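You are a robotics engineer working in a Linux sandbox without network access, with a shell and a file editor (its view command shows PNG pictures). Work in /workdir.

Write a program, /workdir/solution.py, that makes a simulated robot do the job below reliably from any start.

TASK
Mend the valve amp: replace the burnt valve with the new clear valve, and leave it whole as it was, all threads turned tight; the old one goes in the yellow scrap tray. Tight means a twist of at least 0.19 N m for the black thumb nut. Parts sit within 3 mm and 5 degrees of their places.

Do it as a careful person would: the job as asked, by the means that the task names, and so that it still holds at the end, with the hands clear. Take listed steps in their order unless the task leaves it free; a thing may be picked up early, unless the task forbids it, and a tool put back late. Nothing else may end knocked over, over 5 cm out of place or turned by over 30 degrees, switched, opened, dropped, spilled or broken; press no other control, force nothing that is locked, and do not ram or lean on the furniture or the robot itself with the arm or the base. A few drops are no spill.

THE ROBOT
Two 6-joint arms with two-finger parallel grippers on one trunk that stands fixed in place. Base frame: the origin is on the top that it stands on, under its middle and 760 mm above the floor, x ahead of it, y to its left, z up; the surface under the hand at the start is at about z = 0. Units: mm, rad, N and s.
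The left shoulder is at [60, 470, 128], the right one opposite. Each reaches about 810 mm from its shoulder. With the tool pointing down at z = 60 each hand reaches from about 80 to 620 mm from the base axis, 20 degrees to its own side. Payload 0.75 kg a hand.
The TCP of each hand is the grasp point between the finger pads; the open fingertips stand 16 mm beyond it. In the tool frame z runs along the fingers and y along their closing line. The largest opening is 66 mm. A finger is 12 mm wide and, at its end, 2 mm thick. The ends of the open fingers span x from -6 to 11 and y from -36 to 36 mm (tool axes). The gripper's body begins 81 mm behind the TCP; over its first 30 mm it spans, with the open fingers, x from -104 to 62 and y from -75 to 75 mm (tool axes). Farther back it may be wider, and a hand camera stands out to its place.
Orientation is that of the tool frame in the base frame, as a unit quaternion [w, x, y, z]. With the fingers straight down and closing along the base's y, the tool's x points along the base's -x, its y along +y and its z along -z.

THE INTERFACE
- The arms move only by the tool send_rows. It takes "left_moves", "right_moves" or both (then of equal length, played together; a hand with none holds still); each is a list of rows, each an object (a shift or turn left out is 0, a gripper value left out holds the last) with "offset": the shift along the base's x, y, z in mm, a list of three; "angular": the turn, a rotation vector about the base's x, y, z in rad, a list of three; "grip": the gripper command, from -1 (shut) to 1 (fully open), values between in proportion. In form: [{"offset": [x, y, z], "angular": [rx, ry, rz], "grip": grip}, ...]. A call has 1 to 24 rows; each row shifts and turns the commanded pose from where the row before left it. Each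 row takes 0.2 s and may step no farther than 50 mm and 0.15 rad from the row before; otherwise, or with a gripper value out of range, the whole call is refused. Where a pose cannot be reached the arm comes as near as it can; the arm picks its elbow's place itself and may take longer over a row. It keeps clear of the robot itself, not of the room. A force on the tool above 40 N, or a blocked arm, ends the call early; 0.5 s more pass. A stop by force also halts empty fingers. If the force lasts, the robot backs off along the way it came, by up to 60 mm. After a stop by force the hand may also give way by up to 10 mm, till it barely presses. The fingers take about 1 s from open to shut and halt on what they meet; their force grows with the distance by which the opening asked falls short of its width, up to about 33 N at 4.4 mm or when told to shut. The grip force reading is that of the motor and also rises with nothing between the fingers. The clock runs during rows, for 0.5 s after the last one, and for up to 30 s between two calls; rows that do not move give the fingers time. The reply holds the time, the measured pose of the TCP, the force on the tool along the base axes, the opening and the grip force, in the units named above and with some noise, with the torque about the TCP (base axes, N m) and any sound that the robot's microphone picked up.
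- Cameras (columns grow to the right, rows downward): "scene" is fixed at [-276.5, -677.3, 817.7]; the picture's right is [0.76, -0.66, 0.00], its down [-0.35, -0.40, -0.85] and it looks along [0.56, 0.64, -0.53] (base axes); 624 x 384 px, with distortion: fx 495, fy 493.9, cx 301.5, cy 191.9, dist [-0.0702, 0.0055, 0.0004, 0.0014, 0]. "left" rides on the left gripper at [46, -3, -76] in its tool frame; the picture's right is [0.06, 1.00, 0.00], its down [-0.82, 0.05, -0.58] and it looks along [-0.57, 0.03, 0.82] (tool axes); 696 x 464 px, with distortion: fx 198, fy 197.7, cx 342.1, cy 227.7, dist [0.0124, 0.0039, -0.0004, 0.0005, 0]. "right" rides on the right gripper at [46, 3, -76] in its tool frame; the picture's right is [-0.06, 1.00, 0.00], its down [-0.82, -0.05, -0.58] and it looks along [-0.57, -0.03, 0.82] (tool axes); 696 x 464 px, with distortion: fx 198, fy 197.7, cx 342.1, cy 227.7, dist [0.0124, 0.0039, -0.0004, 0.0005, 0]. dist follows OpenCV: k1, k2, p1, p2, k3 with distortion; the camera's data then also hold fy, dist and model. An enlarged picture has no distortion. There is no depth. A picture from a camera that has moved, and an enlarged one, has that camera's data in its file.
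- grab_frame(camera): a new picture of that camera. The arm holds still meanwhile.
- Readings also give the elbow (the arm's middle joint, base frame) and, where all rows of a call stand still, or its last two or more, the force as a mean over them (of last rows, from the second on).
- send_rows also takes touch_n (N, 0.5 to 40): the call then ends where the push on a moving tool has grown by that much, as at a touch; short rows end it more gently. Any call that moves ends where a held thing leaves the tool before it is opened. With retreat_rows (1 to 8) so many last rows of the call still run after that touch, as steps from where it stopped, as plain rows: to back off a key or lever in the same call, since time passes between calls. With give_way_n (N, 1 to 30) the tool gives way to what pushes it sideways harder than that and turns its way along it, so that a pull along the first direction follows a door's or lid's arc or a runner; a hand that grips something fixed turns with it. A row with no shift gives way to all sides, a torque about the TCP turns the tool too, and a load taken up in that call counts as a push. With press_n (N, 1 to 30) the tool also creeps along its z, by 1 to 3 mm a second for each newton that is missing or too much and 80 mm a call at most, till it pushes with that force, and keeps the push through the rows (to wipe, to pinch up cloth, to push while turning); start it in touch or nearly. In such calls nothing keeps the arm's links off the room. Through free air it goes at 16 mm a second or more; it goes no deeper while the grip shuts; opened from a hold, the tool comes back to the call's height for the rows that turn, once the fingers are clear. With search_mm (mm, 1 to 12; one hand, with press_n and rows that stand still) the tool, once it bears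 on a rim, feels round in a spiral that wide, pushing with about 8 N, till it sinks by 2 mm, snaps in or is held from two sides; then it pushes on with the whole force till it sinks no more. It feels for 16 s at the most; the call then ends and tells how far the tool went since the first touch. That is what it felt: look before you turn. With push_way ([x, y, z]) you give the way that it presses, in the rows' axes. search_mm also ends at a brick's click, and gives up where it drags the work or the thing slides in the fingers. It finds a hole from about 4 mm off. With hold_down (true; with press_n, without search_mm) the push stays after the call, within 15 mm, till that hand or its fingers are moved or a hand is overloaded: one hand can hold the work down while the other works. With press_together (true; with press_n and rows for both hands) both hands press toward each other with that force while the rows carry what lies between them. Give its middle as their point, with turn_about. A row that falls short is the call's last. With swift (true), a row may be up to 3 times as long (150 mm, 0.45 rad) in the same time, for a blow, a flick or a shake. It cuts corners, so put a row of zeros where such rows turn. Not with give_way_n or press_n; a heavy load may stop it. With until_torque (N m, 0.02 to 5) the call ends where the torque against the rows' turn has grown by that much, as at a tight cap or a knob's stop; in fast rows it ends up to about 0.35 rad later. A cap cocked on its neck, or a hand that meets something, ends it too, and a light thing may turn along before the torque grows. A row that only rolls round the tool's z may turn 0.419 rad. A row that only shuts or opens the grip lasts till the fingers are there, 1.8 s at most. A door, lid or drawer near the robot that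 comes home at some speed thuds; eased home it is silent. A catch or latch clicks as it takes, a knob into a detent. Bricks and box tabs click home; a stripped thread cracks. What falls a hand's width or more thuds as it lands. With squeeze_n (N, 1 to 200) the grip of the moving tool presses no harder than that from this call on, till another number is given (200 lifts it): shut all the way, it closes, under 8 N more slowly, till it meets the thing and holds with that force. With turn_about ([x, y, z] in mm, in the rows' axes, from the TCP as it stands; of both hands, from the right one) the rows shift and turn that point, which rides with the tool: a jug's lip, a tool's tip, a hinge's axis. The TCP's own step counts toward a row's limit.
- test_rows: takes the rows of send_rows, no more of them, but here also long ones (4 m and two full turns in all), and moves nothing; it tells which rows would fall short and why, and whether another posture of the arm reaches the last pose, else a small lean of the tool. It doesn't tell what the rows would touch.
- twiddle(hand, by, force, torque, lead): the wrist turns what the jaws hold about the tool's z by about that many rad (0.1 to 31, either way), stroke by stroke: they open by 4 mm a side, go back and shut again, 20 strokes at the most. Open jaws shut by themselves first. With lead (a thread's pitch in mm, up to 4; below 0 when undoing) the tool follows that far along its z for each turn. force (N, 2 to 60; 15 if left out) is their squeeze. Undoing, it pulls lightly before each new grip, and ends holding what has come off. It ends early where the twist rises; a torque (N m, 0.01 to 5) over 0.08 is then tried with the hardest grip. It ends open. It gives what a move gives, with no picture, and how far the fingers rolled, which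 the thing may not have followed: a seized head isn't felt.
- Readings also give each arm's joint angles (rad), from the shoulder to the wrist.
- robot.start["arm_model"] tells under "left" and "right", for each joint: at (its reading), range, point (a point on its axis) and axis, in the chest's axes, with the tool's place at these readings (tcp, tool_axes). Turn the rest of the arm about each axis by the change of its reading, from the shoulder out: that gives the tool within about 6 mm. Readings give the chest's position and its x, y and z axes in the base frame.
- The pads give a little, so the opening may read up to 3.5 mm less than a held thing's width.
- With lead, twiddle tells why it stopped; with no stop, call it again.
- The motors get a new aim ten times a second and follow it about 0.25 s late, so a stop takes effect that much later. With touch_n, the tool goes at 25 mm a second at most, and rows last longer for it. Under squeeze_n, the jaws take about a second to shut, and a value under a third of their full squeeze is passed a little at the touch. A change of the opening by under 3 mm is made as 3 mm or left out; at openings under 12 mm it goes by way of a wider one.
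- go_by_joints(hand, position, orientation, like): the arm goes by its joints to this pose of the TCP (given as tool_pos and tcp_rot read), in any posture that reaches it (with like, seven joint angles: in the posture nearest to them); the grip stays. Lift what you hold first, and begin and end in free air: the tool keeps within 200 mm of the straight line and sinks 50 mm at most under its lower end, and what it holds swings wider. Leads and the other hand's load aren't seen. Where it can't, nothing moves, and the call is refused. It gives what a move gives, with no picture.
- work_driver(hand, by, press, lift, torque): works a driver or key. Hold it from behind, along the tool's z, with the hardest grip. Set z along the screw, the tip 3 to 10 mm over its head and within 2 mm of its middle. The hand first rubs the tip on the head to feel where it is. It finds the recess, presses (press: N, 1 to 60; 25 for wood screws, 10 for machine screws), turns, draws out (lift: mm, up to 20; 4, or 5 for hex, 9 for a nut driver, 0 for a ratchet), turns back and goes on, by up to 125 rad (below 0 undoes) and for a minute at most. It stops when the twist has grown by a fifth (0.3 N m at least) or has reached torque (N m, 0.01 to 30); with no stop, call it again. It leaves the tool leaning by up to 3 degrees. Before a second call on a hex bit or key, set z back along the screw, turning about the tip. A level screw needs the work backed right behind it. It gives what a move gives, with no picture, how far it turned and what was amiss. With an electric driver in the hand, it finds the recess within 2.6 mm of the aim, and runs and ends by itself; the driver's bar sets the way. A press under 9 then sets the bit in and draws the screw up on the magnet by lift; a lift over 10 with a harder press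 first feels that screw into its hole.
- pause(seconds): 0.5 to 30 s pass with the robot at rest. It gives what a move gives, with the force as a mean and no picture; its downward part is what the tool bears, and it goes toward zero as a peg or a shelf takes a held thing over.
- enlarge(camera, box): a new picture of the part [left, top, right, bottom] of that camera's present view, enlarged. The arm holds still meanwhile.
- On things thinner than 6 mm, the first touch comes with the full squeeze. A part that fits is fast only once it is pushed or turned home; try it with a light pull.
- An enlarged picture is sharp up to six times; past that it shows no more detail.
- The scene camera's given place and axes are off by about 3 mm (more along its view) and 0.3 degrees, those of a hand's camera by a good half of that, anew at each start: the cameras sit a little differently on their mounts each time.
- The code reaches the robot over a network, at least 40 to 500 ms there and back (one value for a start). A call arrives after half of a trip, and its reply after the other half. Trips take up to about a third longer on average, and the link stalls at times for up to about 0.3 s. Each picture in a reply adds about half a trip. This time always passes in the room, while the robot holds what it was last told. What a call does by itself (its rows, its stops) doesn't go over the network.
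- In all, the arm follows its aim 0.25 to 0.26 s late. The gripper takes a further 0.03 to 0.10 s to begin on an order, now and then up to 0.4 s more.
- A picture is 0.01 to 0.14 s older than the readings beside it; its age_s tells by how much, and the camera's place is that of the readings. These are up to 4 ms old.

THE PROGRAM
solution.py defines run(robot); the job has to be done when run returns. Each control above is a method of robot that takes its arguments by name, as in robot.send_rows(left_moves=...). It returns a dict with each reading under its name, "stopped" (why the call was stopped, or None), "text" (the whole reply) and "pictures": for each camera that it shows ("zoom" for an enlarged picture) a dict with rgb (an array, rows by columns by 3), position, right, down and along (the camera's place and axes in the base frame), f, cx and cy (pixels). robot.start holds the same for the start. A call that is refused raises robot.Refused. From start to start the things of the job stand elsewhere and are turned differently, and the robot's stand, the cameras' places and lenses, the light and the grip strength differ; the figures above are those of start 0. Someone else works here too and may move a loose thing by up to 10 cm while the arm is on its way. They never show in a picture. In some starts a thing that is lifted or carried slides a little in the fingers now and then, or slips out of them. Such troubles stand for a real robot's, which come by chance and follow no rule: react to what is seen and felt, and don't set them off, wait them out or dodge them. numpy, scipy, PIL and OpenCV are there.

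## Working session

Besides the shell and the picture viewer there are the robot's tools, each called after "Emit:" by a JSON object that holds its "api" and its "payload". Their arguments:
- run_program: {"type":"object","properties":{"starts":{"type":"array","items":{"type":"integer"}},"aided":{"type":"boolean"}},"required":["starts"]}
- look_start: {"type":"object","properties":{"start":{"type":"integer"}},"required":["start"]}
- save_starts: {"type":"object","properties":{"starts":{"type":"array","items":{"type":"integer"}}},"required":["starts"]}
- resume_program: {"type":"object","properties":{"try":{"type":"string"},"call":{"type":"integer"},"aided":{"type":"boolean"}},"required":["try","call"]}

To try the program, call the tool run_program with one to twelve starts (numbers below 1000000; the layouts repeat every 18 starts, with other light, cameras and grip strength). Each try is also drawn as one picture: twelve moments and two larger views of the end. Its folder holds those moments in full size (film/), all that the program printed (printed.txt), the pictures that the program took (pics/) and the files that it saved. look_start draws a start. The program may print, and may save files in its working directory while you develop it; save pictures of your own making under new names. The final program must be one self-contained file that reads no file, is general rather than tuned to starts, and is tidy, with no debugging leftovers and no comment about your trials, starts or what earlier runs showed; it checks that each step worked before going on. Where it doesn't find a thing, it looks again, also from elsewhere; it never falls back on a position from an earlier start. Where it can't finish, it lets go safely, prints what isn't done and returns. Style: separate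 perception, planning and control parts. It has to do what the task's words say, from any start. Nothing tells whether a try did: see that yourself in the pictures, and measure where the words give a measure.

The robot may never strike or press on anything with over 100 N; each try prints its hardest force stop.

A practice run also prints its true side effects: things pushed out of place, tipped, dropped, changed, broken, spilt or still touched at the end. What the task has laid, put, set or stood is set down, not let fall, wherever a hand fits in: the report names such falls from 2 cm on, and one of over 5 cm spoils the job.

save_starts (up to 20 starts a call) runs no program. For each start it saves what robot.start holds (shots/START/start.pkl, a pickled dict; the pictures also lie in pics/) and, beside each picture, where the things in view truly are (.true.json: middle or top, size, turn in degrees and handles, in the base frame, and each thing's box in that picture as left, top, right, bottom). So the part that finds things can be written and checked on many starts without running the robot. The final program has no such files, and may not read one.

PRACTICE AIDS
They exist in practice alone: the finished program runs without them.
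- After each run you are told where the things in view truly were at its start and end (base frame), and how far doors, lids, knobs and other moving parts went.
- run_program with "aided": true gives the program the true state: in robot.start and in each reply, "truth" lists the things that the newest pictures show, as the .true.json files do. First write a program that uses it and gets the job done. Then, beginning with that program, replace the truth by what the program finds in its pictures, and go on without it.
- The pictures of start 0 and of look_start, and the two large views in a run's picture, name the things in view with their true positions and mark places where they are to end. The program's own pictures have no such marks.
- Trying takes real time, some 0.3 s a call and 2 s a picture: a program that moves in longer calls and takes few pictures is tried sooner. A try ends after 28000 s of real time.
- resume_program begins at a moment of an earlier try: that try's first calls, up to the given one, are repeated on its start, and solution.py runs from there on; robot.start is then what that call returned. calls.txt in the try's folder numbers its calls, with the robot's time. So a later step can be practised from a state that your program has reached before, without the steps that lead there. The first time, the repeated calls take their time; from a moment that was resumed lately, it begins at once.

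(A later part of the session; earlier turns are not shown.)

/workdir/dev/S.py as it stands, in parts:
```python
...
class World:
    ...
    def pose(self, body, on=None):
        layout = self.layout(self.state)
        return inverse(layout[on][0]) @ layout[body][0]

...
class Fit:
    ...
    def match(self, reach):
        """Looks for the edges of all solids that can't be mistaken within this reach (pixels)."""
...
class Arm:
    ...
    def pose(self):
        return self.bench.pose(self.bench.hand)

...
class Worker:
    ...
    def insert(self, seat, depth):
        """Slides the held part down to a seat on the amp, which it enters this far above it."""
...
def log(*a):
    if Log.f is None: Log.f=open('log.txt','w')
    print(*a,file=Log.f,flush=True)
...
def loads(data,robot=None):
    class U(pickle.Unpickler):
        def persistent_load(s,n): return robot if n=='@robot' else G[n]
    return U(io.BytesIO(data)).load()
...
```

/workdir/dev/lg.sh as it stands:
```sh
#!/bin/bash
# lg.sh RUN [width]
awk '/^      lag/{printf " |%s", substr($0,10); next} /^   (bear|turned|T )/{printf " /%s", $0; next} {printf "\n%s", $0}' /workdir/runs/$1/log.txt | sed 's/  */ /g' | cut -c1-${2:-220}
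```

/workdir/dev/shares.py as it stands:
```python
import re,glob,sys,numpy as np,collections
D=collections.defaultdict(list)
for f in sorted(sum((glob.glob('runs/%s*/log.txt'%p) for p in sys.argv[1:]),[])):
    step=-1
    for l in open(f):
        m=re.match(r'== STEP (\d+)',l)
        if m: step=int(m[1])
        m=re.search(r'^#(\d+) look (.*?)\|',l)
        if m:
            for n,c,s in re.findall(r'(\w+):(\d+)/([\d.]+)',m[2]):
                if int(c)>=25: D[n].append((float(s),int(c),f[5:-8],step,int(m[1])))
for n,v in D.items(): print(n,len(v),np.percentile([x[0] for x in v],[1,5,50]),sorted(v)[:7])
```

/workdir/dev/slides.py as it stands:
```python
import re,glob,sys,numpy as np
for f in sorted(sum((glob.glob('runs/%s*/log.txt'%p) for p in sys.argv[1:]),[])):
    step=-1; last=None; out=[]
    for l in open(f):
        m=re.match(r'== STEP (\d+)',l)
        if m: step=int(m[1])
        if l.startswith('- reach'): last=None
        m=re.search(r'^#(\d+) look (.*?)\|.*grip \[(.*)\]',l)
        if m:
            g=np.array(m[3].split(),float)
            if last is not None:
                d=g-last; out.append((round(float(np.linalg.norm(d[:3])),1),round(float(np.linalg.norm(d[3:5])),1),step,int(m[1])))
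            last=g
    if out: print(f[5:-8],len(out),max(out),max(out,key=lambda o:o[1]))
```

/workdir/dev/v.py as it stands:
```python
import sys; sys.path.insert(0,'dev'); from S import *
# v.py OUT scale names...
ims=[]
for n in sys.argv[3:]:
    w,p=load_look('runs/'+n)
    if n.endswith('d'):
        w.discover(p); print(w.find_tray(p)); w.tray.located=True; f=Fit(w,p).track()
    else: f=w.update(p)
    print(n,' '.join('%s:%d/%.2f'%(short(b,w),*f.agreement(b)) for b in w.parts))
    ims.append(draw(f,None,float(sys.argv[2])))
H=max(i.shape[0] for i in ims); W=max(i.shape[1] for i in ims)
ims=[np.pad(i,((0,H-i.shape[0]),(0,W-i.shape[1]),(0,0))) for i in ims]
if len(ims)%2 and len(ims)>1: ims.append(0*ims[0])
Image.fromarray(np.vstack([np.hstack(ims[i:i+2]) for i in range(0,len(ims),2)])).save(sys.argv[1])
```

```bash
cd /workdir && python dev/slides.py 033 036; python dev/shares.py 033 036 | cut -c1-330; python dev/v.py v/m.png 1 036_start102/L223 036_start102/L228 036_start102/L231 036_start102/L234 036_start102/L243 036_start102/L254
```

```text
033_start10 30 (2.2, 2.0, 7, 231) (1.8, 3.3, 7, 230)
033_start14 27 (1.0, 0.4, 7, 257) (0.2, 0.5, 2, 152)
033_start17 24 (4.7, 0.8, 3, 164) (4.7, 0.8, 3, 164)
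036_start101 27 (4.3, 3.0, 6, 209) (4.3, 3.0, 6, 209)
036_start102 11 (5.2, 3.1, 7, 230) (5.2, 3.1, 7, 230)
036_start103 29 (2.6, 0.4, 8, 275) (1.1, 1.1, 7, 233)
036_start104 30 (0.5, 1.7, 6, 212) (0.5, 1.7, 6, 212)
036_start105 24 (5.0, 1.0, 8, 256) (2.0, 2.2, 7, 237)
036_start106 33 (1.1, 0.6, 7, 232) (1.1, 0.6, 7, 232)
036_start107 36 (0.4, 0.4, 10, 463) (0.1, 0.5, 9, 321)
036_start108 27 (6.7, 0.7, 3, 168) (0.6, 0.9, 9, 294)
board 831 [0.46 0.64 0.95] [(0.27, 88, '033_start14', 0, 5), (0.28, 39, '036_start104', 3, 171), (0.31, 35, '033_start14', 8, 281), (0.32, 38, '036_start107', 3, 173), (0.34, 29, '036_start103', 3, 171), (0.36, 42, '033_start14', 3, 171), (0.36, 64, '036_start104', 1, 73)]
amp 874 [0.64 0.71 0.85] [(0.24, 68, '033_start14', 0, 5), (0.56, 64, '036_start102', 2, 101), (0.58, 139, '036_start107', 7, 239), (0.6, 139, '036_start108', 2, 86), (0.61, 143, '036_start102', 2, 82), (0.61, 153, '036_start108', 7, 231), (0.63, 136, '036_start108', 7, 234)]
guard 720 [0.8138 0.88   0.97  ] [(0.21, 212, '033_start14', 0, 5), (0.62, 96, '036_start103', 10, 508), (0.7, 92, '033_start14', 10, 515), (0.78, 88, '033_start17', 10, 477), (0.79, 29, '036_start103', 10, 431), (0.8, 55, '036_start107', 10, 541), (0.81, 27, '033_start14', 10, 427)]
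nut0 485 [0.55 0.69 0.88] [(0.06, 33, '033_start14', 0, 5), (0.53, 32, '036_start104', 0, 5), (0.54, 35, '036_start102', 0, 5), (0.55, 33, '033_start17', 0, 5), (0.55, 33, '036_start101', 0, 5), (0.55, 33, '036_start105', 0, 5), (0.56, 34, '036_start103', 0, 5)]
nut1 434 [0.5233 0.6565 0.88  ] [(0.24, 34, '033_start14', 0, 5), (0.48, 33, '036_start102', 0, 5), (0.48, 33, '036_start104', 0, 5), (0.5, 34, '036_start105', 0, 5), (0.52, 33, '036_start106', 0, 5), (0.53, 32, '036_start108', 0, 5), (0.53, 34, '033_start10', 0, 5)]
new 236 [0.3425 0.55   0.69  ] [(0.08, 171, '036_start102', 7, 259), (0.1, 51, '036_start102', 7, 258), (0.29, 45, '036_start102', 7, 305), (0.44, 145, '036_start102', 7, 306), (0.52, 25, '033_start10', 1, 71), (0.52, 25, '036_start101', 1, 73), (0.52, 58, '036_start102', 7, 233)]
v0 11 [0.582 0.59  0.68 ] [(0.58, 45, '036_start105', 4, 169), (0.6, 47, '036_start108', 4, 176), (0.64, 39, '036_start102', 4, 178), (0.65, 43, '036_start106', 4, 168), (0.67, 45, '036_start103', 4, 183), (0.68, 40, '033_start17', 4, 172), (0.69, 42, '033_start10', 4, 180)]
v1 122 [0.4757 0.67   0.84  ] [(0.41, 29, '036_start102', 7, 305), (0.44, 27, '036_start102', 7, 275), (0.61, 72, '036_start107', 5, 193), (0.63, 59, '036_start107', 5, 209), (0.66, 41, '036_start103', 4, 183), (0.66, 44, '036_start101', 4, 182), (0.67, 46, '036_start105', 4, 169)]
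burnt 66 [0.586 0.65  0.785] [(0.56, 52, '036_start101', 6, 209), (0.6, 48, '036_start101', 6, 207), (0.61, 46, '036_start103', 6, 209), (0.65, 46, '036_start105', 6, 196), (0.65, 55, '033_start10', 5, 187), (0.67, 49, '033_start10', 6, 207), (0.67, 49, '036_start104', 6, 214)]
036_start102/L223 board:68/0.79 amp:60/0.98 guard:0/0.00 tray:0/0.00 nut0:0/0.00 nut1:0/0.00 v1:0/0.00 new:95/0.65
036_start102/L228 board:59/0.71 amp:71/0.97 guard:0/0.00 tray:0/0.00 nut0:0/0.00 nut1:0/0.00 v1:0/0.00 new:61/0.54
036_start102/L231 board:12/1.00 amp:172/0.77 guard:0/0.00 tray:0/0.00 nut0:0/0.00 nut1:0/0.00 v1:0/0.00 new:181/0.65
036_start102/L234 board:13/0.92 amp:152/0.65 guard:0/0.00 tray:0/0.00 nut0:0/0.00 nut1:0/0.00 v1:0/0.00 new:165/0.64
036_start102/L243 board:15/0.80 amp:142/0.74 guard:0/0.00 tray:0/0.00 nut0:0/0.00 nut1:0/0.00 v1:60/0.87 new:52/0.58
036_start102/L254 board:16/0.81 amp:140/0.76 guard:0/0.00 tray:0/0.00 nut0:0/0.00 nut1:0/0.00 v1:65/0.86 new:47/0.55
```

View /workdir/v/m.png

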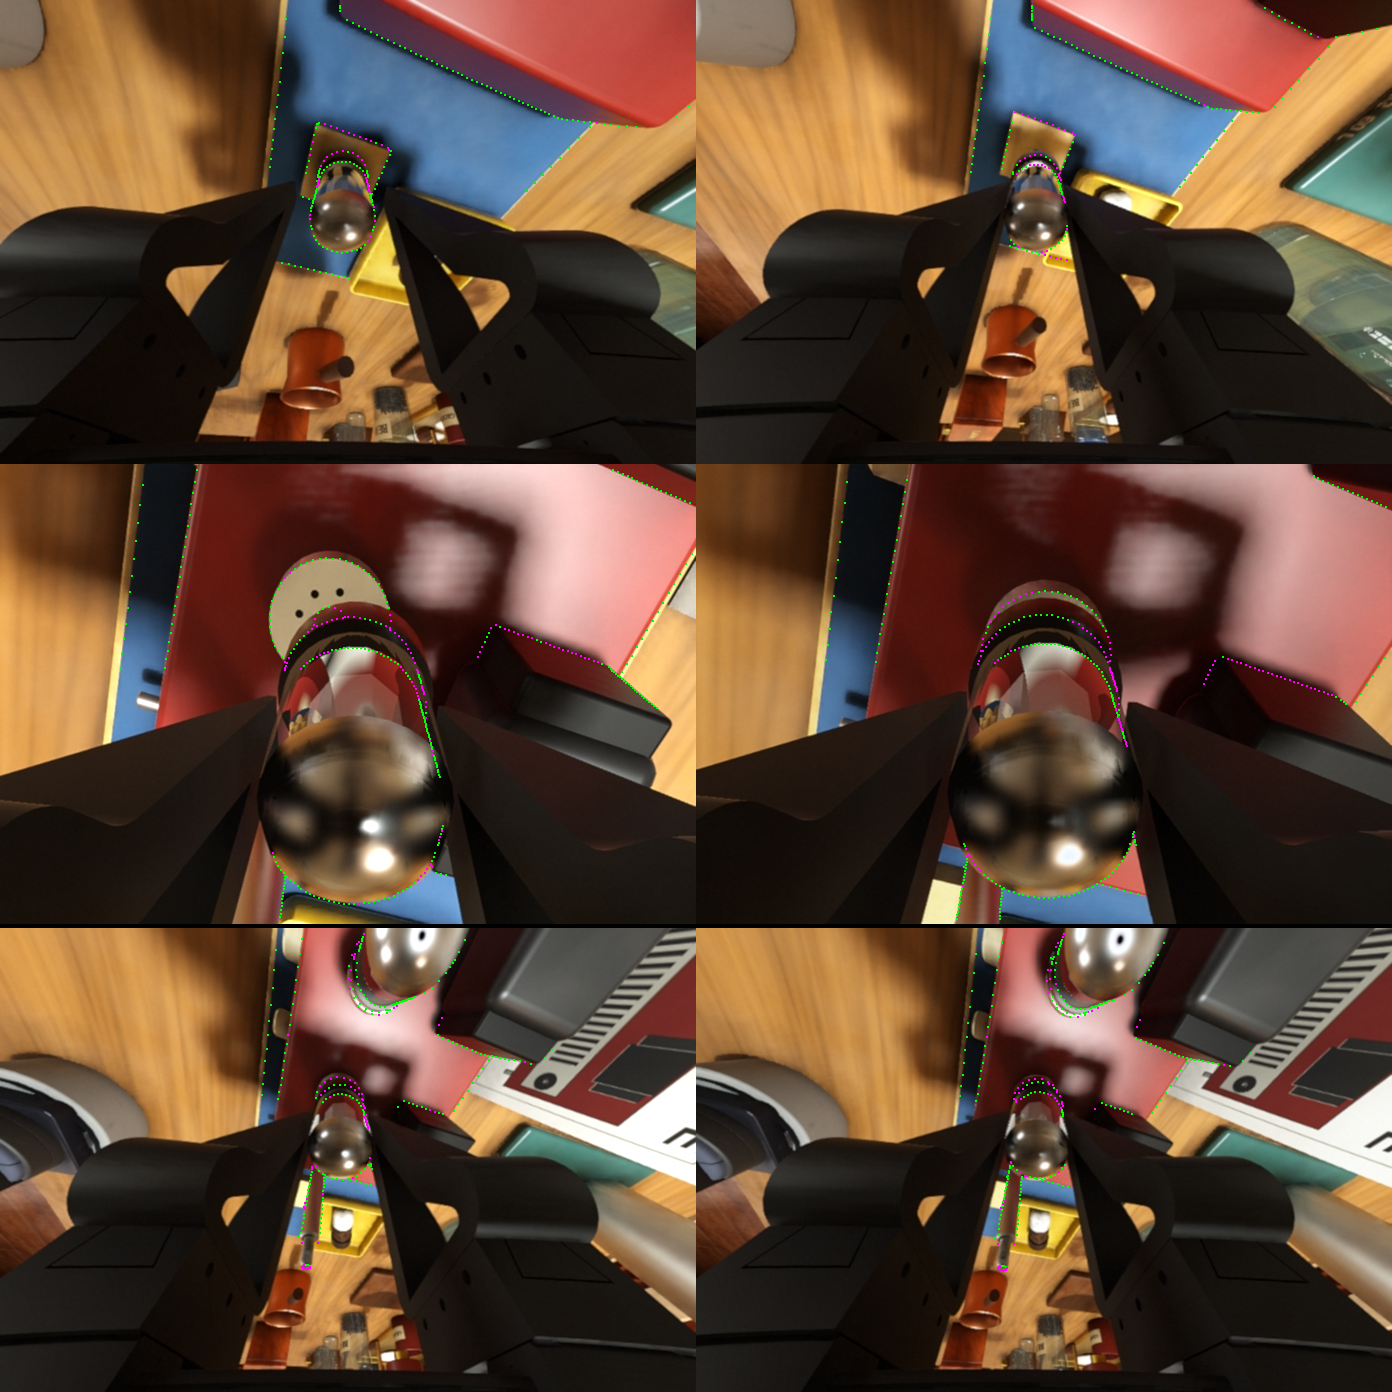

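```bash
cd /workdir && for a in "033_start17 164" "036_start105 256" "036_start108 168" "036_start103 275" "036_start101 209"; do set -- $a; echo "== $1"; bash dev/lg.sh $1 300 | grep -B7 -A3 "^#$2 look" | sed 's/corr \[[^]]*\]//; s/ T \[[^]]*\]//' ; done
```

```text
== 033_start17
#160 look board:13/0.46 amp:34/0.94 guard:434/0.94 | hand [-25.0 0.8 182.2 1.5 0.4 -90.1]  | held [-25.3 0.3 176.6 1.0 0.4 0.2] grip [0.2 0.6 5.6 0.5 -0.0 -90.3] / T steel valve guard [240.0, 151.0, 181.0] -90.0 1
- park
- travel
#161 2r [-0.2 0.8 12.9] 0.00 t 244.4 p [241.6 150.2 204.1] J6 -0.504 F [-0.7 0.4 -4.5] op 47.5 26.6 | [0 -23 -29 1 8 -6]
#162 6r [0.0 0.0 0.0] 1.05 t 246.2 p [241.2 149.8 207.2] J6 0.525 F [-1.2 0.7 -2.9] op 47.5 25.9 | [-1 -21 -21 1 -0 9]
#163 13r [24.7 198.1 -154.7] 0.51 t 249.4 p [266.8 347.4 63.9] J6 0.536 F [0.1 -0.3 -0.7] op 47.5 26.2 | [3 -5 -6 3 5 -2]
 not shown guard 418/0.43
#164 look board:23/0.96 amp:33/0.91 guard:421/0.95 nut0:50/0.90 nut1:8/0.88 | hand [1.7 195.4 53.1 -0.2 0.2 -0.6]  | held [2.4 195.4 42.8 0.1 0.6 89.4] grip [-0.0 0.8 10.3 -0.3 -0.1 -90.0] / T steel valve guard [267.0, 346.0, 47.0] 0.0 1
#165 3r [-2.4 -1.2 -23.9] 0.01 t 251.3 p [265.7 347.0 41.1] J6 0.560 F [0.2 -0.1 0.6] op 47.5 25.8 | [14 -5 -1 -5 1 9]
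#166 5r [-0.8 -0.4 -8.8] -0.00 t 252.9 p [264.3 346.7 33.7] J6 0.565 F [-0.3 1.2 9.3] op 47.5 26.1 | [13 1 -1 -5 -4 6]
- release
== 036_start105
#252 look board:21/0.95 amp:30/0.90 guard:445/0.96 nut0:54/0.85 | hand [3.8 193.0 48.3 -0.6 -0.9 -0.0]  | held [4.8 193.0 44.5 -1.4 -0.3 89.9] grip [-0.1 0.9 3.8 0.2 -0.1 -89.9] / T steel valve guard [270.0, 343.0, 49.0] 0.0 1
- insert
- travel
#253 5r [-4.5 2.9 147.6] -0.00 t 364.2 p [267.0 338.9 206.7] J6 0.653 F [-0.7 -0.3 -3.8] op 47.6 26.4 | [-7 -10 -29 3 2 -9]
#254 6r [0.0 0.0 0.0] -1.05 t 366.0 p [267.2 339.1 208.7] J6 -0.391 F [0.6 -0.4 -3.3] op 47.6 26.4 | [-6 -5 -26 3 1 -21]
#255 9r [-33.2 -198.1 -21.3] -0.52 t 368.5 p [237.9 141.5 193.6] J6 -0.408 F [-0.2 -0.4 0.5] op 47.6 25.8 | [0 -0 -10 2 -0 -10]
 not shown guard 434/0.42
#256 look board:36/0.94 amp:35/0.97 guard:425/0.98 | hand [-24.2 -0.4 180.1 0.3 0.1 -90.0]  | held [-24.3 -1.2 171.3 1.1 0.2 0.1] grip [0.0 1.0 8.8 -0.8 -0.0 -90.0] / T steel valve guard [241.0, 149.0, 176.0] -90.0 1
#257 2r [2.2 4.2 -2.7] 0.01 t 370.4 p [237.9 143.3 182.3] J6 -0.412 F [1.6 -4.8 -0.9] op 47.6 25.7 | [-11 -23 -11 7 0 -11]
#258 look board:36/0.94 amp:33/0.82 guard:425/0.98 | hand [-24.2 1.3 168.6 -0.5 -0.1 -90.1]  | held [-24.2 0.3 159.9 0.3 -0.1 -0.0] grip [0.0 1.0 8.8 -0.8 -0.0 -90.0] / T steel valve guard [241.0, 150.0, 165.0] -90.0 0
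#259 2r [-2.4 -0.6 -0.9] -0.00 t 372.0 p [237.5 143.8 182.1] J6 -0.414 F [2.8 -4.3 -0.7] op 47.6 26.1 | [-3 -21 -11 4 1 -5]
== 036_start108
#164 look board:40/0.72 amp:28/0.89 guard:428/0.95 | hand [-23.7 -0.5 177.9 0.8 0.2 -90.1]  | held [-23.9 0.4 173.5 1.0 0.2 -0.0] grip [0.2 -0.8 4.4 -0.2 0.0 -90.1] / T steel valve guard [241.0, 150.0, 178.0] -90.0 1
- park
- travel
#165 2r [-0.3 0.7 16.9] -0.00 t 242.9 p [238.2 150.5 207.1] J6 -0.524 F [-0.1 0.7 -3.9] op 47.6 26.4 | [-2 -30 -18 -0 -2 -1]
#166 6r [0.0 0.0 0.0] 1.05 t 244.6 p [238.3 150.0 209.4] J6 0.518 F [-0.7 1.1 -4.8] op 47.6 26.6 | [-4 -26 -14 1 -2 7]
#167 13r [25.9 195.3 -157.4] 0.55 t 247.8 p [262.5 344.7 65.8] J6 0.524 F [0.6 -0.9 0.6] op 47.6 26.3 | [-7 2 -3 0 -8 1]
 not shown guard 421/0.22
#168 look board:25/0.96 amp:34/0.88 guard:407/0.97 nut0:50/0.92 nut1:8/0.75 | hand [0.3 195.6 53.7 -0.2 -0.6 -0.5]  | held [-0.4 195.6 42.6 0.1 0.4 89.4] grip [-0.0 -0.6 11.1 -0.9 -0.0 -89.9] / T steel valve guard [264.0, 346.0, 47.0] 0.0 0
#169 3r [-0.0 -1.4 -23.8] 0.01 t 249.6 p [264.9 345.0 42.2] J6 0.543 F [0.7 0.7 -0.1] op 47.6 26.5 | [8 -1 1 -7 -9 13]
#170 5r [-0.9 -0.1 -8.1] -0.00 t 251.2 p [264.1 344.8 36.0] J6 0.546 F [-0.5 0.6 12.2] op 47.6 26.4 | [7 5 3 -6 -15 8]
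- release
== 036_start103
#270 2r [-0.2 -0.3 21.0] 0.00 t 357.9 p [266.9 342.3 57.1] J6 0.520 F [-0.2 0.5 -4.1] op 47.7 25.9 | [2 -21 -18 4 -0 3]
#271 look board:21/1.00 amp:31/0.90 guard:434/0.97 nut0:56/0.98 nut1:11/0.91 | hand [2.8 190.9 46.1 -0.5 -1.0 0.2]  | held [2.0 190.9 39.7 -0.3 0.0 90.4] grip [-0.1 -0.8 6.4 -0.8 0.3 -90.1] / T steel valve guard [267.0, 341.0, 44.0] 0.0 0
- insert
- travel
#272 5r [-6.0 2.0 151.3] -0.02 t 359.9 p [264.5 340.7 206.0] J6 0.531 F [1.1 0.3 -3.7] op 47.7 26.4 | [-1 -14 -29 0 8 -4]
#273 6r [0.0 0.0 0.0] -1.08 t 361.7 p [263.9 341.2 209.1] J6 -0.550 F [-0.8 -0.2 -2.5] op 47.7 25.9 | [-2 -9 -22 3 -1 -10]
#274 9r [-30.6 -190.3 -18.9] -0.50 t 364.0 p [238.8 151.7 194.2] J6 -0.548 F [0.8 0.4 0.2] op 47.7 26.2 | [5 -6 -9 6 1 -4]
#275 look board:35/0.71 amp:35/0.86 guard:426/0.94 | hand [-25.1 -1.4 183.1 -0.2 0.5 -89.8]  | held [-25.3 -0.5 174.1 1.0 0.4 0.2] grip [0.1 -0.8 9.0 -1.2 0.1 -90.0] / T steel valve guard [240.0, 150.0, 178.0] -90.0 1
#276 3r [1.7 2.4 -6.5] 0.00 t 365.6 p [237.8 151.9 180.6] J6 -0.559 F [3.1 -3.7 -1.0] op 47.7 25.7 | [-3 -27 -7 4 -4 -3]
#277 look board:35/0.91 amp:33/0.85 guard:425/0.97 | hand [-26.0 -1.1 169.4 -1.0 0.3 -90.3]  | held [-26.0 -0.3 160.2 0.1 0.2 -0.1] grip [0.0 -0.8 9.2 -1.1 0.2 -90.1] / T steel valve guard [239.0, 150.0, 165.0] -90.0 0
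#278 2r [1.4 1.2 -1.0] 0.00 t 366.9 p [237.9 152.6 180.3] J6 -0.559 F [2.2 -4.1 -0.6] op 47.7 26.2 | [-5 -27 -5 -0 -7 -1]
== 036_start101
#206 13r [54.5 -185.1 25.1] -0.12 t 311.6 p [299.8 -73.0 188.2] J6 0.042 F [4.1 -8.8 2.4] op 27.3 33.1 | [5 -36 -7 1 -2 2]
- spot
#207 look board:48/0.46 burnt:48/0.60 | hand [34.9 -222.5 179.5 -17.4 -7.4 -66.6]  | held [40.4 -234.9 133.2 -15.2 -9.7 -6.4] grip [1.9 -0.5 48.2 -1.7 1.1 -59.9] / T burnt valve [303.0, -80.0, 166.0] -101.0 17
 tray True [42.7 -230.7 0.1 -0.0 0.0 5.0]
- travel
#208 10r [11.1 -25.6 -67.7] -0.24 t 315.3 p [309.6 -96.0 118.0] J6 -0.241 F [5.3 -10.4 0.4] op 27.3 33.0 | [3 -42 -0 7 -8 -7]
 not shown burnt 48/0.42
#209 look board:27/0.93 burnt:52/0.56 | hand [44.9 -245.9 109.4 -19.4 -3.3 -80.5]  | held [47.1 -258.1 63.3 -20.1 -8.3 -20.2] grip [3.4 -4.4 47.4 1.2 1.8 -59.9] / T burnt valve [311.0, -104.0, 96.0] -115.0 18
 tray_floor (np.float32(1.0), np.float64(0.0))
- lay
#210 5r [6.0 1.3 -53.3] 0.01 t 317.6 p [309.8 -96.4 82.0] J6 -0.267 F [0.3 -2.3 1.1] op 27.3 33.0 | [-7 -10 -8 8 -0 -6]
```

```bash
cd /workdir && python dev/slides.py 030 031 032; grep -n "def travel" -A14 bak/src_v1/p6_job.py; grep -n "_HOLD =" bak/src_v1/p4_planning.py; grep -n "def update" -A16 bak/src_v1/p3*.py; grep -h "grip \[" runs/03[36]_*/log.txt | grep -E "nut[01]:[0-9]+/" | grep -v "guard:4" | sed 's/.*grip \[//; s/\]//' | awk '{print $3}' | sort -n | awk '{a[NR]=$1} END{for(i=1;i<=NR;i+=int(NR/20)) printf "%s ", a[i]; print a[NR]}'
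```

```text
030_start3 24 (1.0, 0.3, 7, 239) (0.3, 0.3, 1, 73)
030_start4 27 (1.0, 1.0, 6, 210) (1.0, 1.0, 6, 210)
030_start5 27 (0.7, 0.7, 7, 251) (0.7, 0.7, 7, 251)
030_start6 24 (0.6, 0.2, 7, 236) (0.2, 0.5, 7, 247)
030_start7 27 (0.8, 0.3, 9, 310) (0.2, 0.4, 9, 290)
030_start8 24 (0.4, 0.2, 6, 196) (0.3, 0.4, 9, 281)
031_start10 2 (0.4, 0.4, 2, 144) (0.4, 0.4, 2, 144)
031_start11 24 (0.5, 0.4, 7, 232) (0.5, 0.4, 7, 232)
031_start12 27 (0.5, 0.4, 7, 229) (0.2, 0.5, 10, 396)
031_start13 24 (0.6, 0.3, 7, 223) (0.2, 0.5, 1, 70)
031_start14 14 (0.3, 0.2, 7, 237) (0.2, 0.4, 6, 203)
031_start15 33 (0.5, 0.5, 7, 232) (0.5, 0.5, 7, 232)
031_start16 27 (1.2, 0.9, 7, 232) (0.7, 1.0, 6, 204)
031_start17 11 (0.9, 0.4, 7, 243) (0.4, 0.7, 6, 209)
031_start40 24 (0.5, 0.7, 6, 201) (0.5, 0.7, 6, 201)
031_start9 30 (0.6, 0.1, 7, 235) (0.5, 0.4, 7, 238)
032_start0 3 (0.4, 0.8, 2, 233) (0.4, 0.8, 2, 233)
38:    def travel(self, goal):
39-        """Goes up, across and down to the goal."""
40-        arm, planner = self.arm, self.planner
41-        end = planner.over(goal)
42-        wrist = planner.joints(planner.within_reach(end))[5]
43-        if abs(wrist - arm.joints[5]) > 1:
44-            self.go(planner.over(arm.pose))
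45-            arm.roll_to(wrist, step=0.2 if self.held is self.bench.guard else 0.41)
46-        self.go(planner.over(arm.pose), end, goal)
47-
48-    def reach(self, body, *goals):
49-        """Brings the open fingers round a part that is to go to these poses."""
50-        arm, hold = self.arm, self.planner.hold(body)
51-        grip = self.planner.grip(body, *goals)
52-        self.travel(raised(self.bench.pose(body) @ grip, hold.hover))
22:NUT_HOLD = Hold(19.0, 2 * NUT_RADIUS - 1, 40, 22, 0.0, NUT_HEIGHT, range(0, 360, 15))
23:GUARD_HOLD = Hold(5.0, 2 * GUARD_HALF[0], 66, 28, GUARD_DEPTH, 0.0, (-90, 90))
24:VALVE_HOLD = Hold(52.0, 2 * GLASS_RADIUS - 1, 46, 200, PIN_LENGTH, VALVE_HEIGHT, range(0, 360, 15))
bak/src_v1/p3_search.py:72:    def update(self, picture):
bak/src_v1/p3_search.py-73-        """Follows all located parts in a new picture."""
bak/src_v1/p3_search.py-74-        for body in self.parts:
bak/src_v1/p3_search.py-75-            if body.parent is self.hand:
bak/src_v1/p3_search.py-76-                self.loosen(body, spread(0.5, 0.5, 1.0, 0.5 * (body is self.guard)))
bak/src_v1/p3_search.py-77-            elif body in (self.board, self.amp):
bak/src_v1/p3_search.py-78-                self.loosen(body, spread(0.15, 0, 0, 0.03))
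bak/src_v1/p3_search.py-79-        fit = Fit(self, picture).track()
bak/src_v1/p3_search.py-80-        fit.accept()
bak/src_v1/p3_search.py-81-        return fit
bak/src_v1/p3_search.py-82-
bak/src_v1/p3_search.py-83-    def choose(self, picture, guesses, judged):
bak/src_v1/p3_search.py-84-        """Tries each guess, a list of arguments for put, and keeps the one that fits the picture best."""
bak/src_v1/p3_search.py-85-        before, trials = (self.state.copy(), self.cov.copy()), []
bak/src_v1/p3_search.py-86-        for guess in guesses:
bak/src_v1/p3_search.py-87-            self.state, self.cov = before[0].copy(), before[1].copy()
bak/src_v1/p3_search.py-88-            for placing in guess:
17.4 17.7 17.9 18.0 18.2 18.5 18.6 18.8 18.9 19.0 19.0 19.1 19.2 19.3 19.4 19.5 19.7 20.1 20.4 20.6 21.1 21.3
```

```bash
cd /workdir && cat > dev/tslides.py <<'E'
import re,glob,sys,numpy as np
# true slides: change of (tool z reading - true z of the held part) between looks of one hold
for f in sorted(sum((glob.glob('runs/%s*/log.txt'%p) for p in sys.argv[1:]),[])):
    step=-1; last=None; out=[]; held=False
    for l in open(f):
        m=re.match(r'== STEP (\d+)',l)
        if m: step=int(m[1])
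        if l.startswith('- reach'): last=None
        m=re.search(r'^#(\d+) .* p \[(.*?)\]',l)
        if m: p=np.array(m[2].split(),float)
        m=re.search(r'^#(\d+) look (.*?)\|.*grip \[(.*)\]',l)
        if m: held=int(m[1]); g=float(m[3].split()[2]); continue
        m=re.search(r'^   T .*?\[(.*)\]',l)
        if m and held:
            d=p[2]-float(m[1].split(',')[2])
            if last is not None and (abs(d-last[0])>2.2 or abs(g-last[1])>1.5): out.append('s%d#%d true %.1f est %.1f'%(step,held,d-last[0],g-last[1]))
            last=d,g
        held=False
    print(f[5:-8],out)
E
python dev/tslides.py 030 031 033 036; diff <(sed -n '/def pick/,/def release/p' bak/src_v1/p6_job.py) <(sed -n '/def pick/,/def release/p' src/p6_job.py)
```

```text
030_start3 ['s1#73 true 3.3 est 0.3', 's3#167 true 2.3 est 0.1', 's7#220 true 2.8 est -0.1']
030_start4 []
030_start5 ['s1#73 true -3.6 est 0.5', 's3#176 true -2.8 est 0.1', 's6#209 true 2.3 est -0.2', 's6#211 true 2.4 est 0.1', 's8#287 true 2.5 est 0.0', 's9#312 true 3.5 est 0.4']
030_start6 ['s6#207 true -4.4 est -0.2']
030_start7 ['s6#197 true -2.8 est 0.0', 's6#199 true 2.6 est -0.1']
030_start8 ['s6#198 true 2.7 est 0.2', 's8#257 true 2.3 est 0.0', 's9#280 true 2.4 est 0.2']
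031_start10 ['s1#72 true 2.5 est 0.2']
031_start11 ['s6#202 true -2.4 est 0.1', 's7#228 true 2.6 est 0.0']
031_start12 ['s6#204 true -3.1 est 0.0', 's7#225 true 4.3 est -0.1']
031_start13 []
031_start14 []
031_start15 []
031_start16 ['s1#78 true 2.6 est 0.1', 's2#149 true 2.7 est 0.1', 's3#170 true 3.3 est 0.0', 's6#204 true -4.2 est 0.4', 's7#231 true 4.6 est 0.3']
031_start17 []
031_start40 []
031_start9 []
033_start10 ['s1#75 true 2.6 est 0.0', 's2#149 true 2.6 est 0.1', 's3#172 true 2.6 est 0.0', 's7#230 true 3.4 est -0.1']
033_start14 ['s8#279 true 2.6 est 0.0', 's9#304 true 2.9 est 0.1']
033_start17 ['s3#164 true 5.8 est 4.7']
036_start101 ['s1#77 true 2.6 est 0.2', 's2#152 true 2.6 est 0.2', 's3#174 true 5.4 est 3.5']
036_start102 ['s7#230 true 2.0 est 3.8']
036_start103 ['s7#233 true 3.6 est 0.3', 's8#275 true 3.1 est 2.6']
036_start104 ['s8#282 true 3.0 est -0.1', 's9#311 true 3.5 est 0.2']
036_start105 ['s8#256 true 4.8 est 5.0']
036_start106 ['s1#68 true 3.0 est 0.2', 's3#160 true 2.4 est 0.1', 's6#197 true -3.0 est -0.2', 's7#223 true 2.5 est -0.1']
036_start107 ['s2#151 true 2.7 est 0.0']
036_start108 ['s3#168 true 6.3 est 6.7', 's6#206 true 3.5 est 0.2', 's8#267 true 3.3 est 2.3']
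4c4
<         self.bench.hand_over(body, self.bench.hand, spread(0.8, 0.5, 1.0, 1.0 * (body is self.bench.guard)))
---
>         self.bench.take(body)
6c6
<     def lift(self, height=20):
---
>     def lift(self, height):
8,11c8,20
<         self.arm.glide(raised(self.arm.pose, height), 3, free=False)
<         self.arm.glide(raised(self.arm.pose, 20), 10)
<         if not self.look().shows(self.held, 0.4):
<             raise Trouble(f"the {self.held.name} did not come along")
---
>         arm, body, start = self.arm, self.bench.held, self.arm.pose
>         arm.glide(raised(start, height), 3, free=False)
>         arm.glide(raised(arm.pose, 20), 10)
>         if not self.look().shows(body, 0.4):
>             arm.glide(start, 5, free=False)
>             self.bench.lose(body)
>             raise Trouble(f"the {body.name} did not come along")
> 
>     def obtain(self, body, height, *goals):
>         """Picks a part up from wherever it is, unless the hand has it already."""
>         if body is not self.bench.held:
>             self.pick(body, *goals)
>             self.lift(height)
```

```bash
cd /workdir && bash dev/lg.sh 031_start17 260 | awk '/STEP 3/{f=1} /STEP 4/{f=0} f' | sed 's/corr \[[^]]*\]//; s/ T \[[^]]*\]//' | tail -22;  bash dev/lg.sh 033_start17 260 | awk '/STEP 3/{f=1} /STEP 4/{f=0} f' | sed 's/corr \[[^]]*\]//; s/ T \[[^]]*\]//' | tail -24; bash dev/lg.sh 031_start17 260 | tail -12 | sed 's/corr \[[^]]*\]//; s/ T \[[^]]*\]//'
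```

```text
#164 look board:42/0.81 amp:52/0.87 guard:454/0.93 | hand [-24.8 -0.2 144.6 0.0 0.0 -90.1] 
#165 2r [0.7 -0.3 8.7] -0.00 t 247.5 p [240.6 151.4 154.0] J6 -0.506 F [-1.2 0.3 -2.2] op 65.5 0.0 | [-2 -19 -15 0 -0 9]
#166 2r [0.3 -1.7 1.3] -0.00 t 248.5 p [241.1 149.7 155.3] J6 -0.506 F [0.3 -0.2 -1.2] op 65.5 0.1 | [-4 -20 -14 4 -1 2]
 settled [-0.1 0.5 0.7 0.0 -0.1 -0.0] beside 0.50 sag [-3 -10 -16 1 0 3] play [5 8 10 3 2 5]
#167 1r [0.0 0.0 0.0] 0.00 g0 squeeze_n=28 t 249.9 p [241.1 149.7 155.3] J6 -0.506 F [0.2 -0.2 -1.3] op 47.5 26.4 | [-4 -20 -14 4 -1 2]
- lift
#168 7r [1.2 -1.2 22.9] 0.00 t 251.8 p [242.2 148.4 173.3] J6 -0.506 F [0.2 0.4 -4.6] op 47.5 26.3 | [-3 -25 -24 3 6 6]
#169 2r [0.7 -0.6 18.1] -0.00 t 252.8 p [243.1 146.7 191.9] J6 -0.506 F [0.0 0.1 -3.8] op 47.5 26.3 | [-3 -24 -22 1 5 2]
#170 look board:41/0.34 amp:37/0.92 guard:440/0.95 | hand [-23.0 -3.3 182.0 -0.0 -0.0 -89.9]  | held [-23.1 -2.7 177.5 0.1 -0.2 0.1] grip [0.2 -0.6 4.4 -0.1 0.2 -90.0] / T steel valve guard [242.0, 148.0, 182.0] -90.0 0
- park
- travel
#171 2r [-0.1 0.0 12.9] 0.00 t 254.3 p [243.1 146.7 203.3] J6 -0.506 F [-0.5 -0.5 -3.8] op 47.5 26.3 | [-3 -22 -30 1 11 4]
#172 6r [0.0 0.0 0.0] 1.05 t 256.0 p [243.1 147.3 207.0] J6 0.538 F [-1.3 -0.3 -2.9] op 47.5 25.5 | [-4 -23 -17 4 -6 10]
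#173 13r [23.3 201.8 -154.8] 0.51 t 259.4 p [268.0 347.5 63.4] J6 0.550 F [0.1 -0.9 0.8] op 47.5 26.6 | [-3 -8 -1 6 2 -3]
#174 look board:22/0.95 amp:33/0.91 guard:440/0.96 nut0:54/0.91 nut1:16/0.75 | hand [2.7 195.5 52.7 -0.2 -0.2 0.1]  | held [2.1 195.5 48.3 -0.1 -0.1 90.0] grip [-0.0 -0.6 4.5 -0.0 0.2 -89.9] / T steel valve guard [267.0, 346
#175 4r [-3.0 -2.7 -29.3] -0.00 t 261.1 p [264.8 345.4 35.4] J6 0.564 F [0.9 0.2 0.9] op 47.5 26.3 | [-2 -2 -2 7 -0 -1]
#176 5r [1.5 2.1 -9.0] -0.00 t 262.6 p [265.2 345.7 28.1] J6 0.562 F [-2.4 0.0 6.9] op 47.5 26.4 | [-11 4 -1 9 -5 -15]
- release
#177 2r [3.1 -3.5 6.4] 0.00 t 263.7 p [264.2 346.1 28.3] J6 0.557 F [0.1 -0.5 -3.4] op 47.5 26.1 | [-2 -12 -11 1 -4 2] / bear 0 [1.0 -0.4 -0.2 -0.1 -0.3 0.1]
#178 1r [0.0 0.0 0.0] 0.00 g66 t 264.9 p [264.8 346.3 28.5] J6 0.557 F [0.8 0.4 -1.4] op 65.9 0.1 | [-2 -13 -10 5 -5 1]
#179 5r [2.3 -0.7 41.0] -0.00 t 266.5 p [266.5 345.8 67.8] J6 0.555 F [-0.3 -0.4 -3.0] op 65.9 0.1 | [-1 -12 -16 2 -1 3]
#180 look board:36/0.92 amp:37/0.92 guard:332/0.96 nut0:51/0.96 nut1:14/0.86 | hand [0.7 193.9 57.3 -0.3 -0.4 -0.2] 
#153 2r [1.8 -0.4 -12.5] -0.00 t 235.6 p [240.1 149.1 175.3] J6 -0.499 F [0.7 -0.3 1.8] op 65.9 0.1 | [-2 -1 -7 5 2 -12]
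#154 4r [1.0 0.6 -19.1] 0.00 t 237.0 p [240.0 148.9 156.5] J6 -0.501 F [-0.3 -0.7 1.4] op 65.9 0.2 | [-6 -2 -5 6 0 -13]
#155 look board:42/0.86 amp:52/0.77 guard:446/0.90 | hand [-25.9 -1.3 146.7 -0.0 -0.1 -90.2] 
#156 2r [0.6 -0.7 6.0] 0.00 t 238.3 p [241.0 150.1 156.7] J6 -0.503 F [0.4 -1.5 0.2] op 65.9 0.0 | [2 -8 -17 -3 8 -1]
 settled [-0.1 0.2 -0.9 -0.3 0.2 0.2] beside 0.30 sag [0 -8 -17 2 4 -7] play [3 7 11 3 3 4]
#157 1r [0.0 0.0 0.0] 0.00 g0 squeeze_n=28 t 239.7 p [241.5 150.8 156.5] J6 -0.504 F [0.9 0.0 -0.4] op 47.5 26.2 | [3 -9 -16 0 5 1]
- lift
#158 7r [1.4 -1.1 25.7] -0.00 t 241.7 p [241.2 150.4 174.4] J6 -0.504 F [-0.6 0.4 -4.4] op 47.5 26.1 | [-1 -23 -25 0 3 -9]
#159 2r [-0.7 0.3 17.9] 0.00 t 242.7 p [241.2 150.8 192.1] J6 -0.504 F [-0.9 0.3 -3.4] op 47.5 26.4 | [0 -21 -28 2 3 -7]
#160 look board:13/0.46 amp:34/0.94 guard:434/0.94 | hand [-25.0 0.8 182.2 1.5 0.4 -90.1]  | held [-25.3 0.3 176.6 1.0 0.4 0.2] grip [0.2 0.6 5.6 0.5 -0.0 -90.3] / T steel valve guard [240.0, 151.0, 181.0] -90.0 1
- park
- travel
#161 2r [-0.2 0.8 12.9] 0.00 t 244.4 p [241.6 150.2 204.1] J6 -0.504 F [-0.7 0.4 -4.5] op 47.5 26.6 | [0 -23 -29 1 8 -6]
#162 6r [0.0 0.0 0.0] 1.05 t 246.2 p [241.2 149.8 207.2] J6 0.525 F [-1.2 0.7 -2.9] op 47.5 25.9 | [-1 -21 -21 1 -0 9]
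#163 13r [24.7 198.1 -154.7] 0.51 t 249.4 p [266.8 347.4 63.9] J6 0.536 F [0.1 -0.3 -0.7] op 47.5 26.2 | [3 -5 -6 3 5 -2]
 not shown guard 418/0.43
#164 look board:23/0.96 amp:33/0.91 guard:421/0.95 nut0:50/0.90 nut1:8/0.88 | hand [1.7 195.4 53.1 -0.2 0.2 -0.6]  | held [2.4 195.4 42.8 0.1 0.6 89.4] grip [-0.0 0.8 10.3 -0.3 -0.1 -90.0] / T steel valve guard [267.0, 346.0,
#165 3r [-2.4 -1.2 -23.9] 0.01 t 251.3 p [265.7 347.0 41.1] J6 0.560 F [0.2 -0.1 0.6] op 47.5 25.8 | [14 -5 -1 -5 1 9]
#166 5r [-0.8 -0.4 -8.8] -0.00 t 252.9 p [264.3 346.7 33.7] J6 0.565 F [-0.3 1.2 9.3] op 47.5 26.1 | [13 1 -1 -5 -4 6]
- release
#167 2r [4.1 -1.9 6.4] 0.01 t 253.9 p [264.1 346.7 33.8] J6 0.571 F [-0.4 0.6 -2.5] op 47.5 26.2 | [5 -15 -13 4 2 -3] / bear 0 [0.2 -0.0 -0.1 -0.2 -0.0 -0.0]
#168 1r [0.0 0.0 0.0] 0.00 g66 t 254.9 p [264.2 346.4 34.0] J6 0.567 F [1.5 -1.0 -1.3] op 65.9 0.0 | [5 -14 -12 1 3 -0]
#169 5r [2.6 -1.6 41.5] -0.00 t 256.5 p [265.6 345.4 72.4] J6 0.569 F [-0.7 0.4 -2.8] op 65.9 0.2 | [7 -16 -20 -2 6 -0]
#170 look board:36/0.94 amp:41/0.90 guard:326/0.96 nut0:49/0.94 nut1:8/0.88 | hand [0.0 193.6 62.0 -0.2 -0.7 0.0] 
#264 2r [5.8 -3.0 6.1] -0.01 t 357.9 p [264.5 346.6 28.9] J6 0.560 F [0.9 0.9 -2.3] op 65.9 0.1 | [-4 -13 -9 8 -11 -5]
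 settled [-0.5 -0.5 -0.2 -0.1 0.4 0.3] beside 0.70 sag [-4 -9 -10 7 -8 -5] play [4 12 11 2 3 3]
#265 1r [0.0 0.0 0.0] 0.00 g0 squeeze_n=28 t 359.5 p [265.5 345.8 30.5] J6 0.562 F [-0.1 1.5 -0.2] op 47.5 25.7 | [-3 -6 -10 4 -7 -3]
- lift
#266 2r [4.5 -3.0 11.6] 0.00 t 360.5 p [266.8 344.7 38.0] J6 0.562 F [-2.0 -0.5 -4.8] op 47.5 26.1 | [-5 -14 -18 8 -7 -5]
#267 2r [0.6 -0.6 22.9] -0.00 t 361.5 p [268.5 343.8 60.7] J6 0.560 F [-0.5 -0.2 -4.3] op 47.5 26.2 | [-3 -13 -18 6 -4 -5]
#268 look board:23/0.96 amp:34/0.91 guard:430/0.95 nut0:54/0.93 nut1:16/0.88 | hand [2.7 192.2 50.4 -1.0 -1.9 -0.2]  | held [1.4 192.1 43.5 -1.4 -0.2 90.0] grip [0.0 -1.4 6.8 -0.8 0.3 -90.1] / T steel valve guard [266.0, 343.0,
- insert
- travel
#269 5r [-3.0 2.5 146.0] 0.01 t 363.3 p [269.6 343.7 162.6] J6 0.550 F [-0.5 -0.7 -2.3] op 18.7 0.1 STOP stopped in row 4 (left hand): the held thing left the tool; the commanded pose is now the measured one | [0 0 0 0 0 0]
!! TROUBLE Trouble the arm met something on its way
cpu 15.325636014
```

```bash
cd /workdir && cat > dev/t12.py <<'E'
import sys; sys.path.insert(0,'/workdir/dev'); from S import *
import glob,re,collections
def held_looks(prefixes):
    for f in sorted(sum((glob.glob('runs/%s*/log.txt'%p) for p in prefixes),[])):
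        step=-1
        for l in open(f):
            m=re.match(r'== STEP (\d+)',l)
            if m: step=int(m[1])
            m=re.search(r'^#(\d+) look .*grip \[',l)
            if m: yield f[:-8],step,int(m[1])
if __name__=='__main__':
    D=collections.defaultdict(list)
    for r,step,n in held_looks(sys.argv[1:]):
        w=loads(open('%s/L%03d.pkl'%(r,n),'rb').read())['world']; b=w.held; T=w.pose(b,w.hand); z=T[:3,2]
        h=-T[2,3]/z[2]; at=T[:3,3]+h*z
        D[(r,step)].append(np.r_[at[:2],h,np.degrees(z[:2])])
    for steps in((1,2),(9,10),(3,8),(7,),(6,)):
        a=np.array([v[0] for k,v in D.items() if k[1] in steps]); b=np.array([v[min(3,len(v)-1)] for k,v in D.items() if k[1] in steps])
        print(steps,'take',a.mean(0),a.std(0),'later',b.mean(0),b.std(0))
E
python dev/t12.py 033 036
```

```text
(1, 2) take [-0.05  0.23 18.72  0.25 -0.09] [0.59 0.26 0.58 0.31 0.36] later [-0.27 -0.01 18.83 -0.21 -0.25] [0.69 0.23 0.6  0.43 0.6 ]
(9, 10) take [-0.2   0.19 18.73  0.26  0.1 ] [0.55 0.51 0.99 0.38 0.32] later [-0.67  0.18 19.06 -0.21  0.16] [0.81 0.1  0.96 0.54 0.33]
(3, 8) take [-0.01  0.04  4.82  0.02 -0.02] [0.84 0.5  0.88 0.39 0.29] later [ 0.01 -0.12  5.41 -0.09  0.01] [0.83 0.12 1.47 0.47 0.22]
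(7,) take [ 0.38 -0.13 52.57 -0.09 -0.13] [0.89 0.44 0.87 0.39 0.26] later [ 0.11 -0.02 53.09  0.16 -0.23] [1.48 0.18 1.64 0.58 0.54]
(6,) take [ 0.39 -0.25 50.46 -1.25 -0.47] [0.55 0.28 1.12 0.39 0.42] later [ 0.42 -0.16 50.37 -1.41 -0.31] [0.59 0.42 1.03 0.43 0.56]
```

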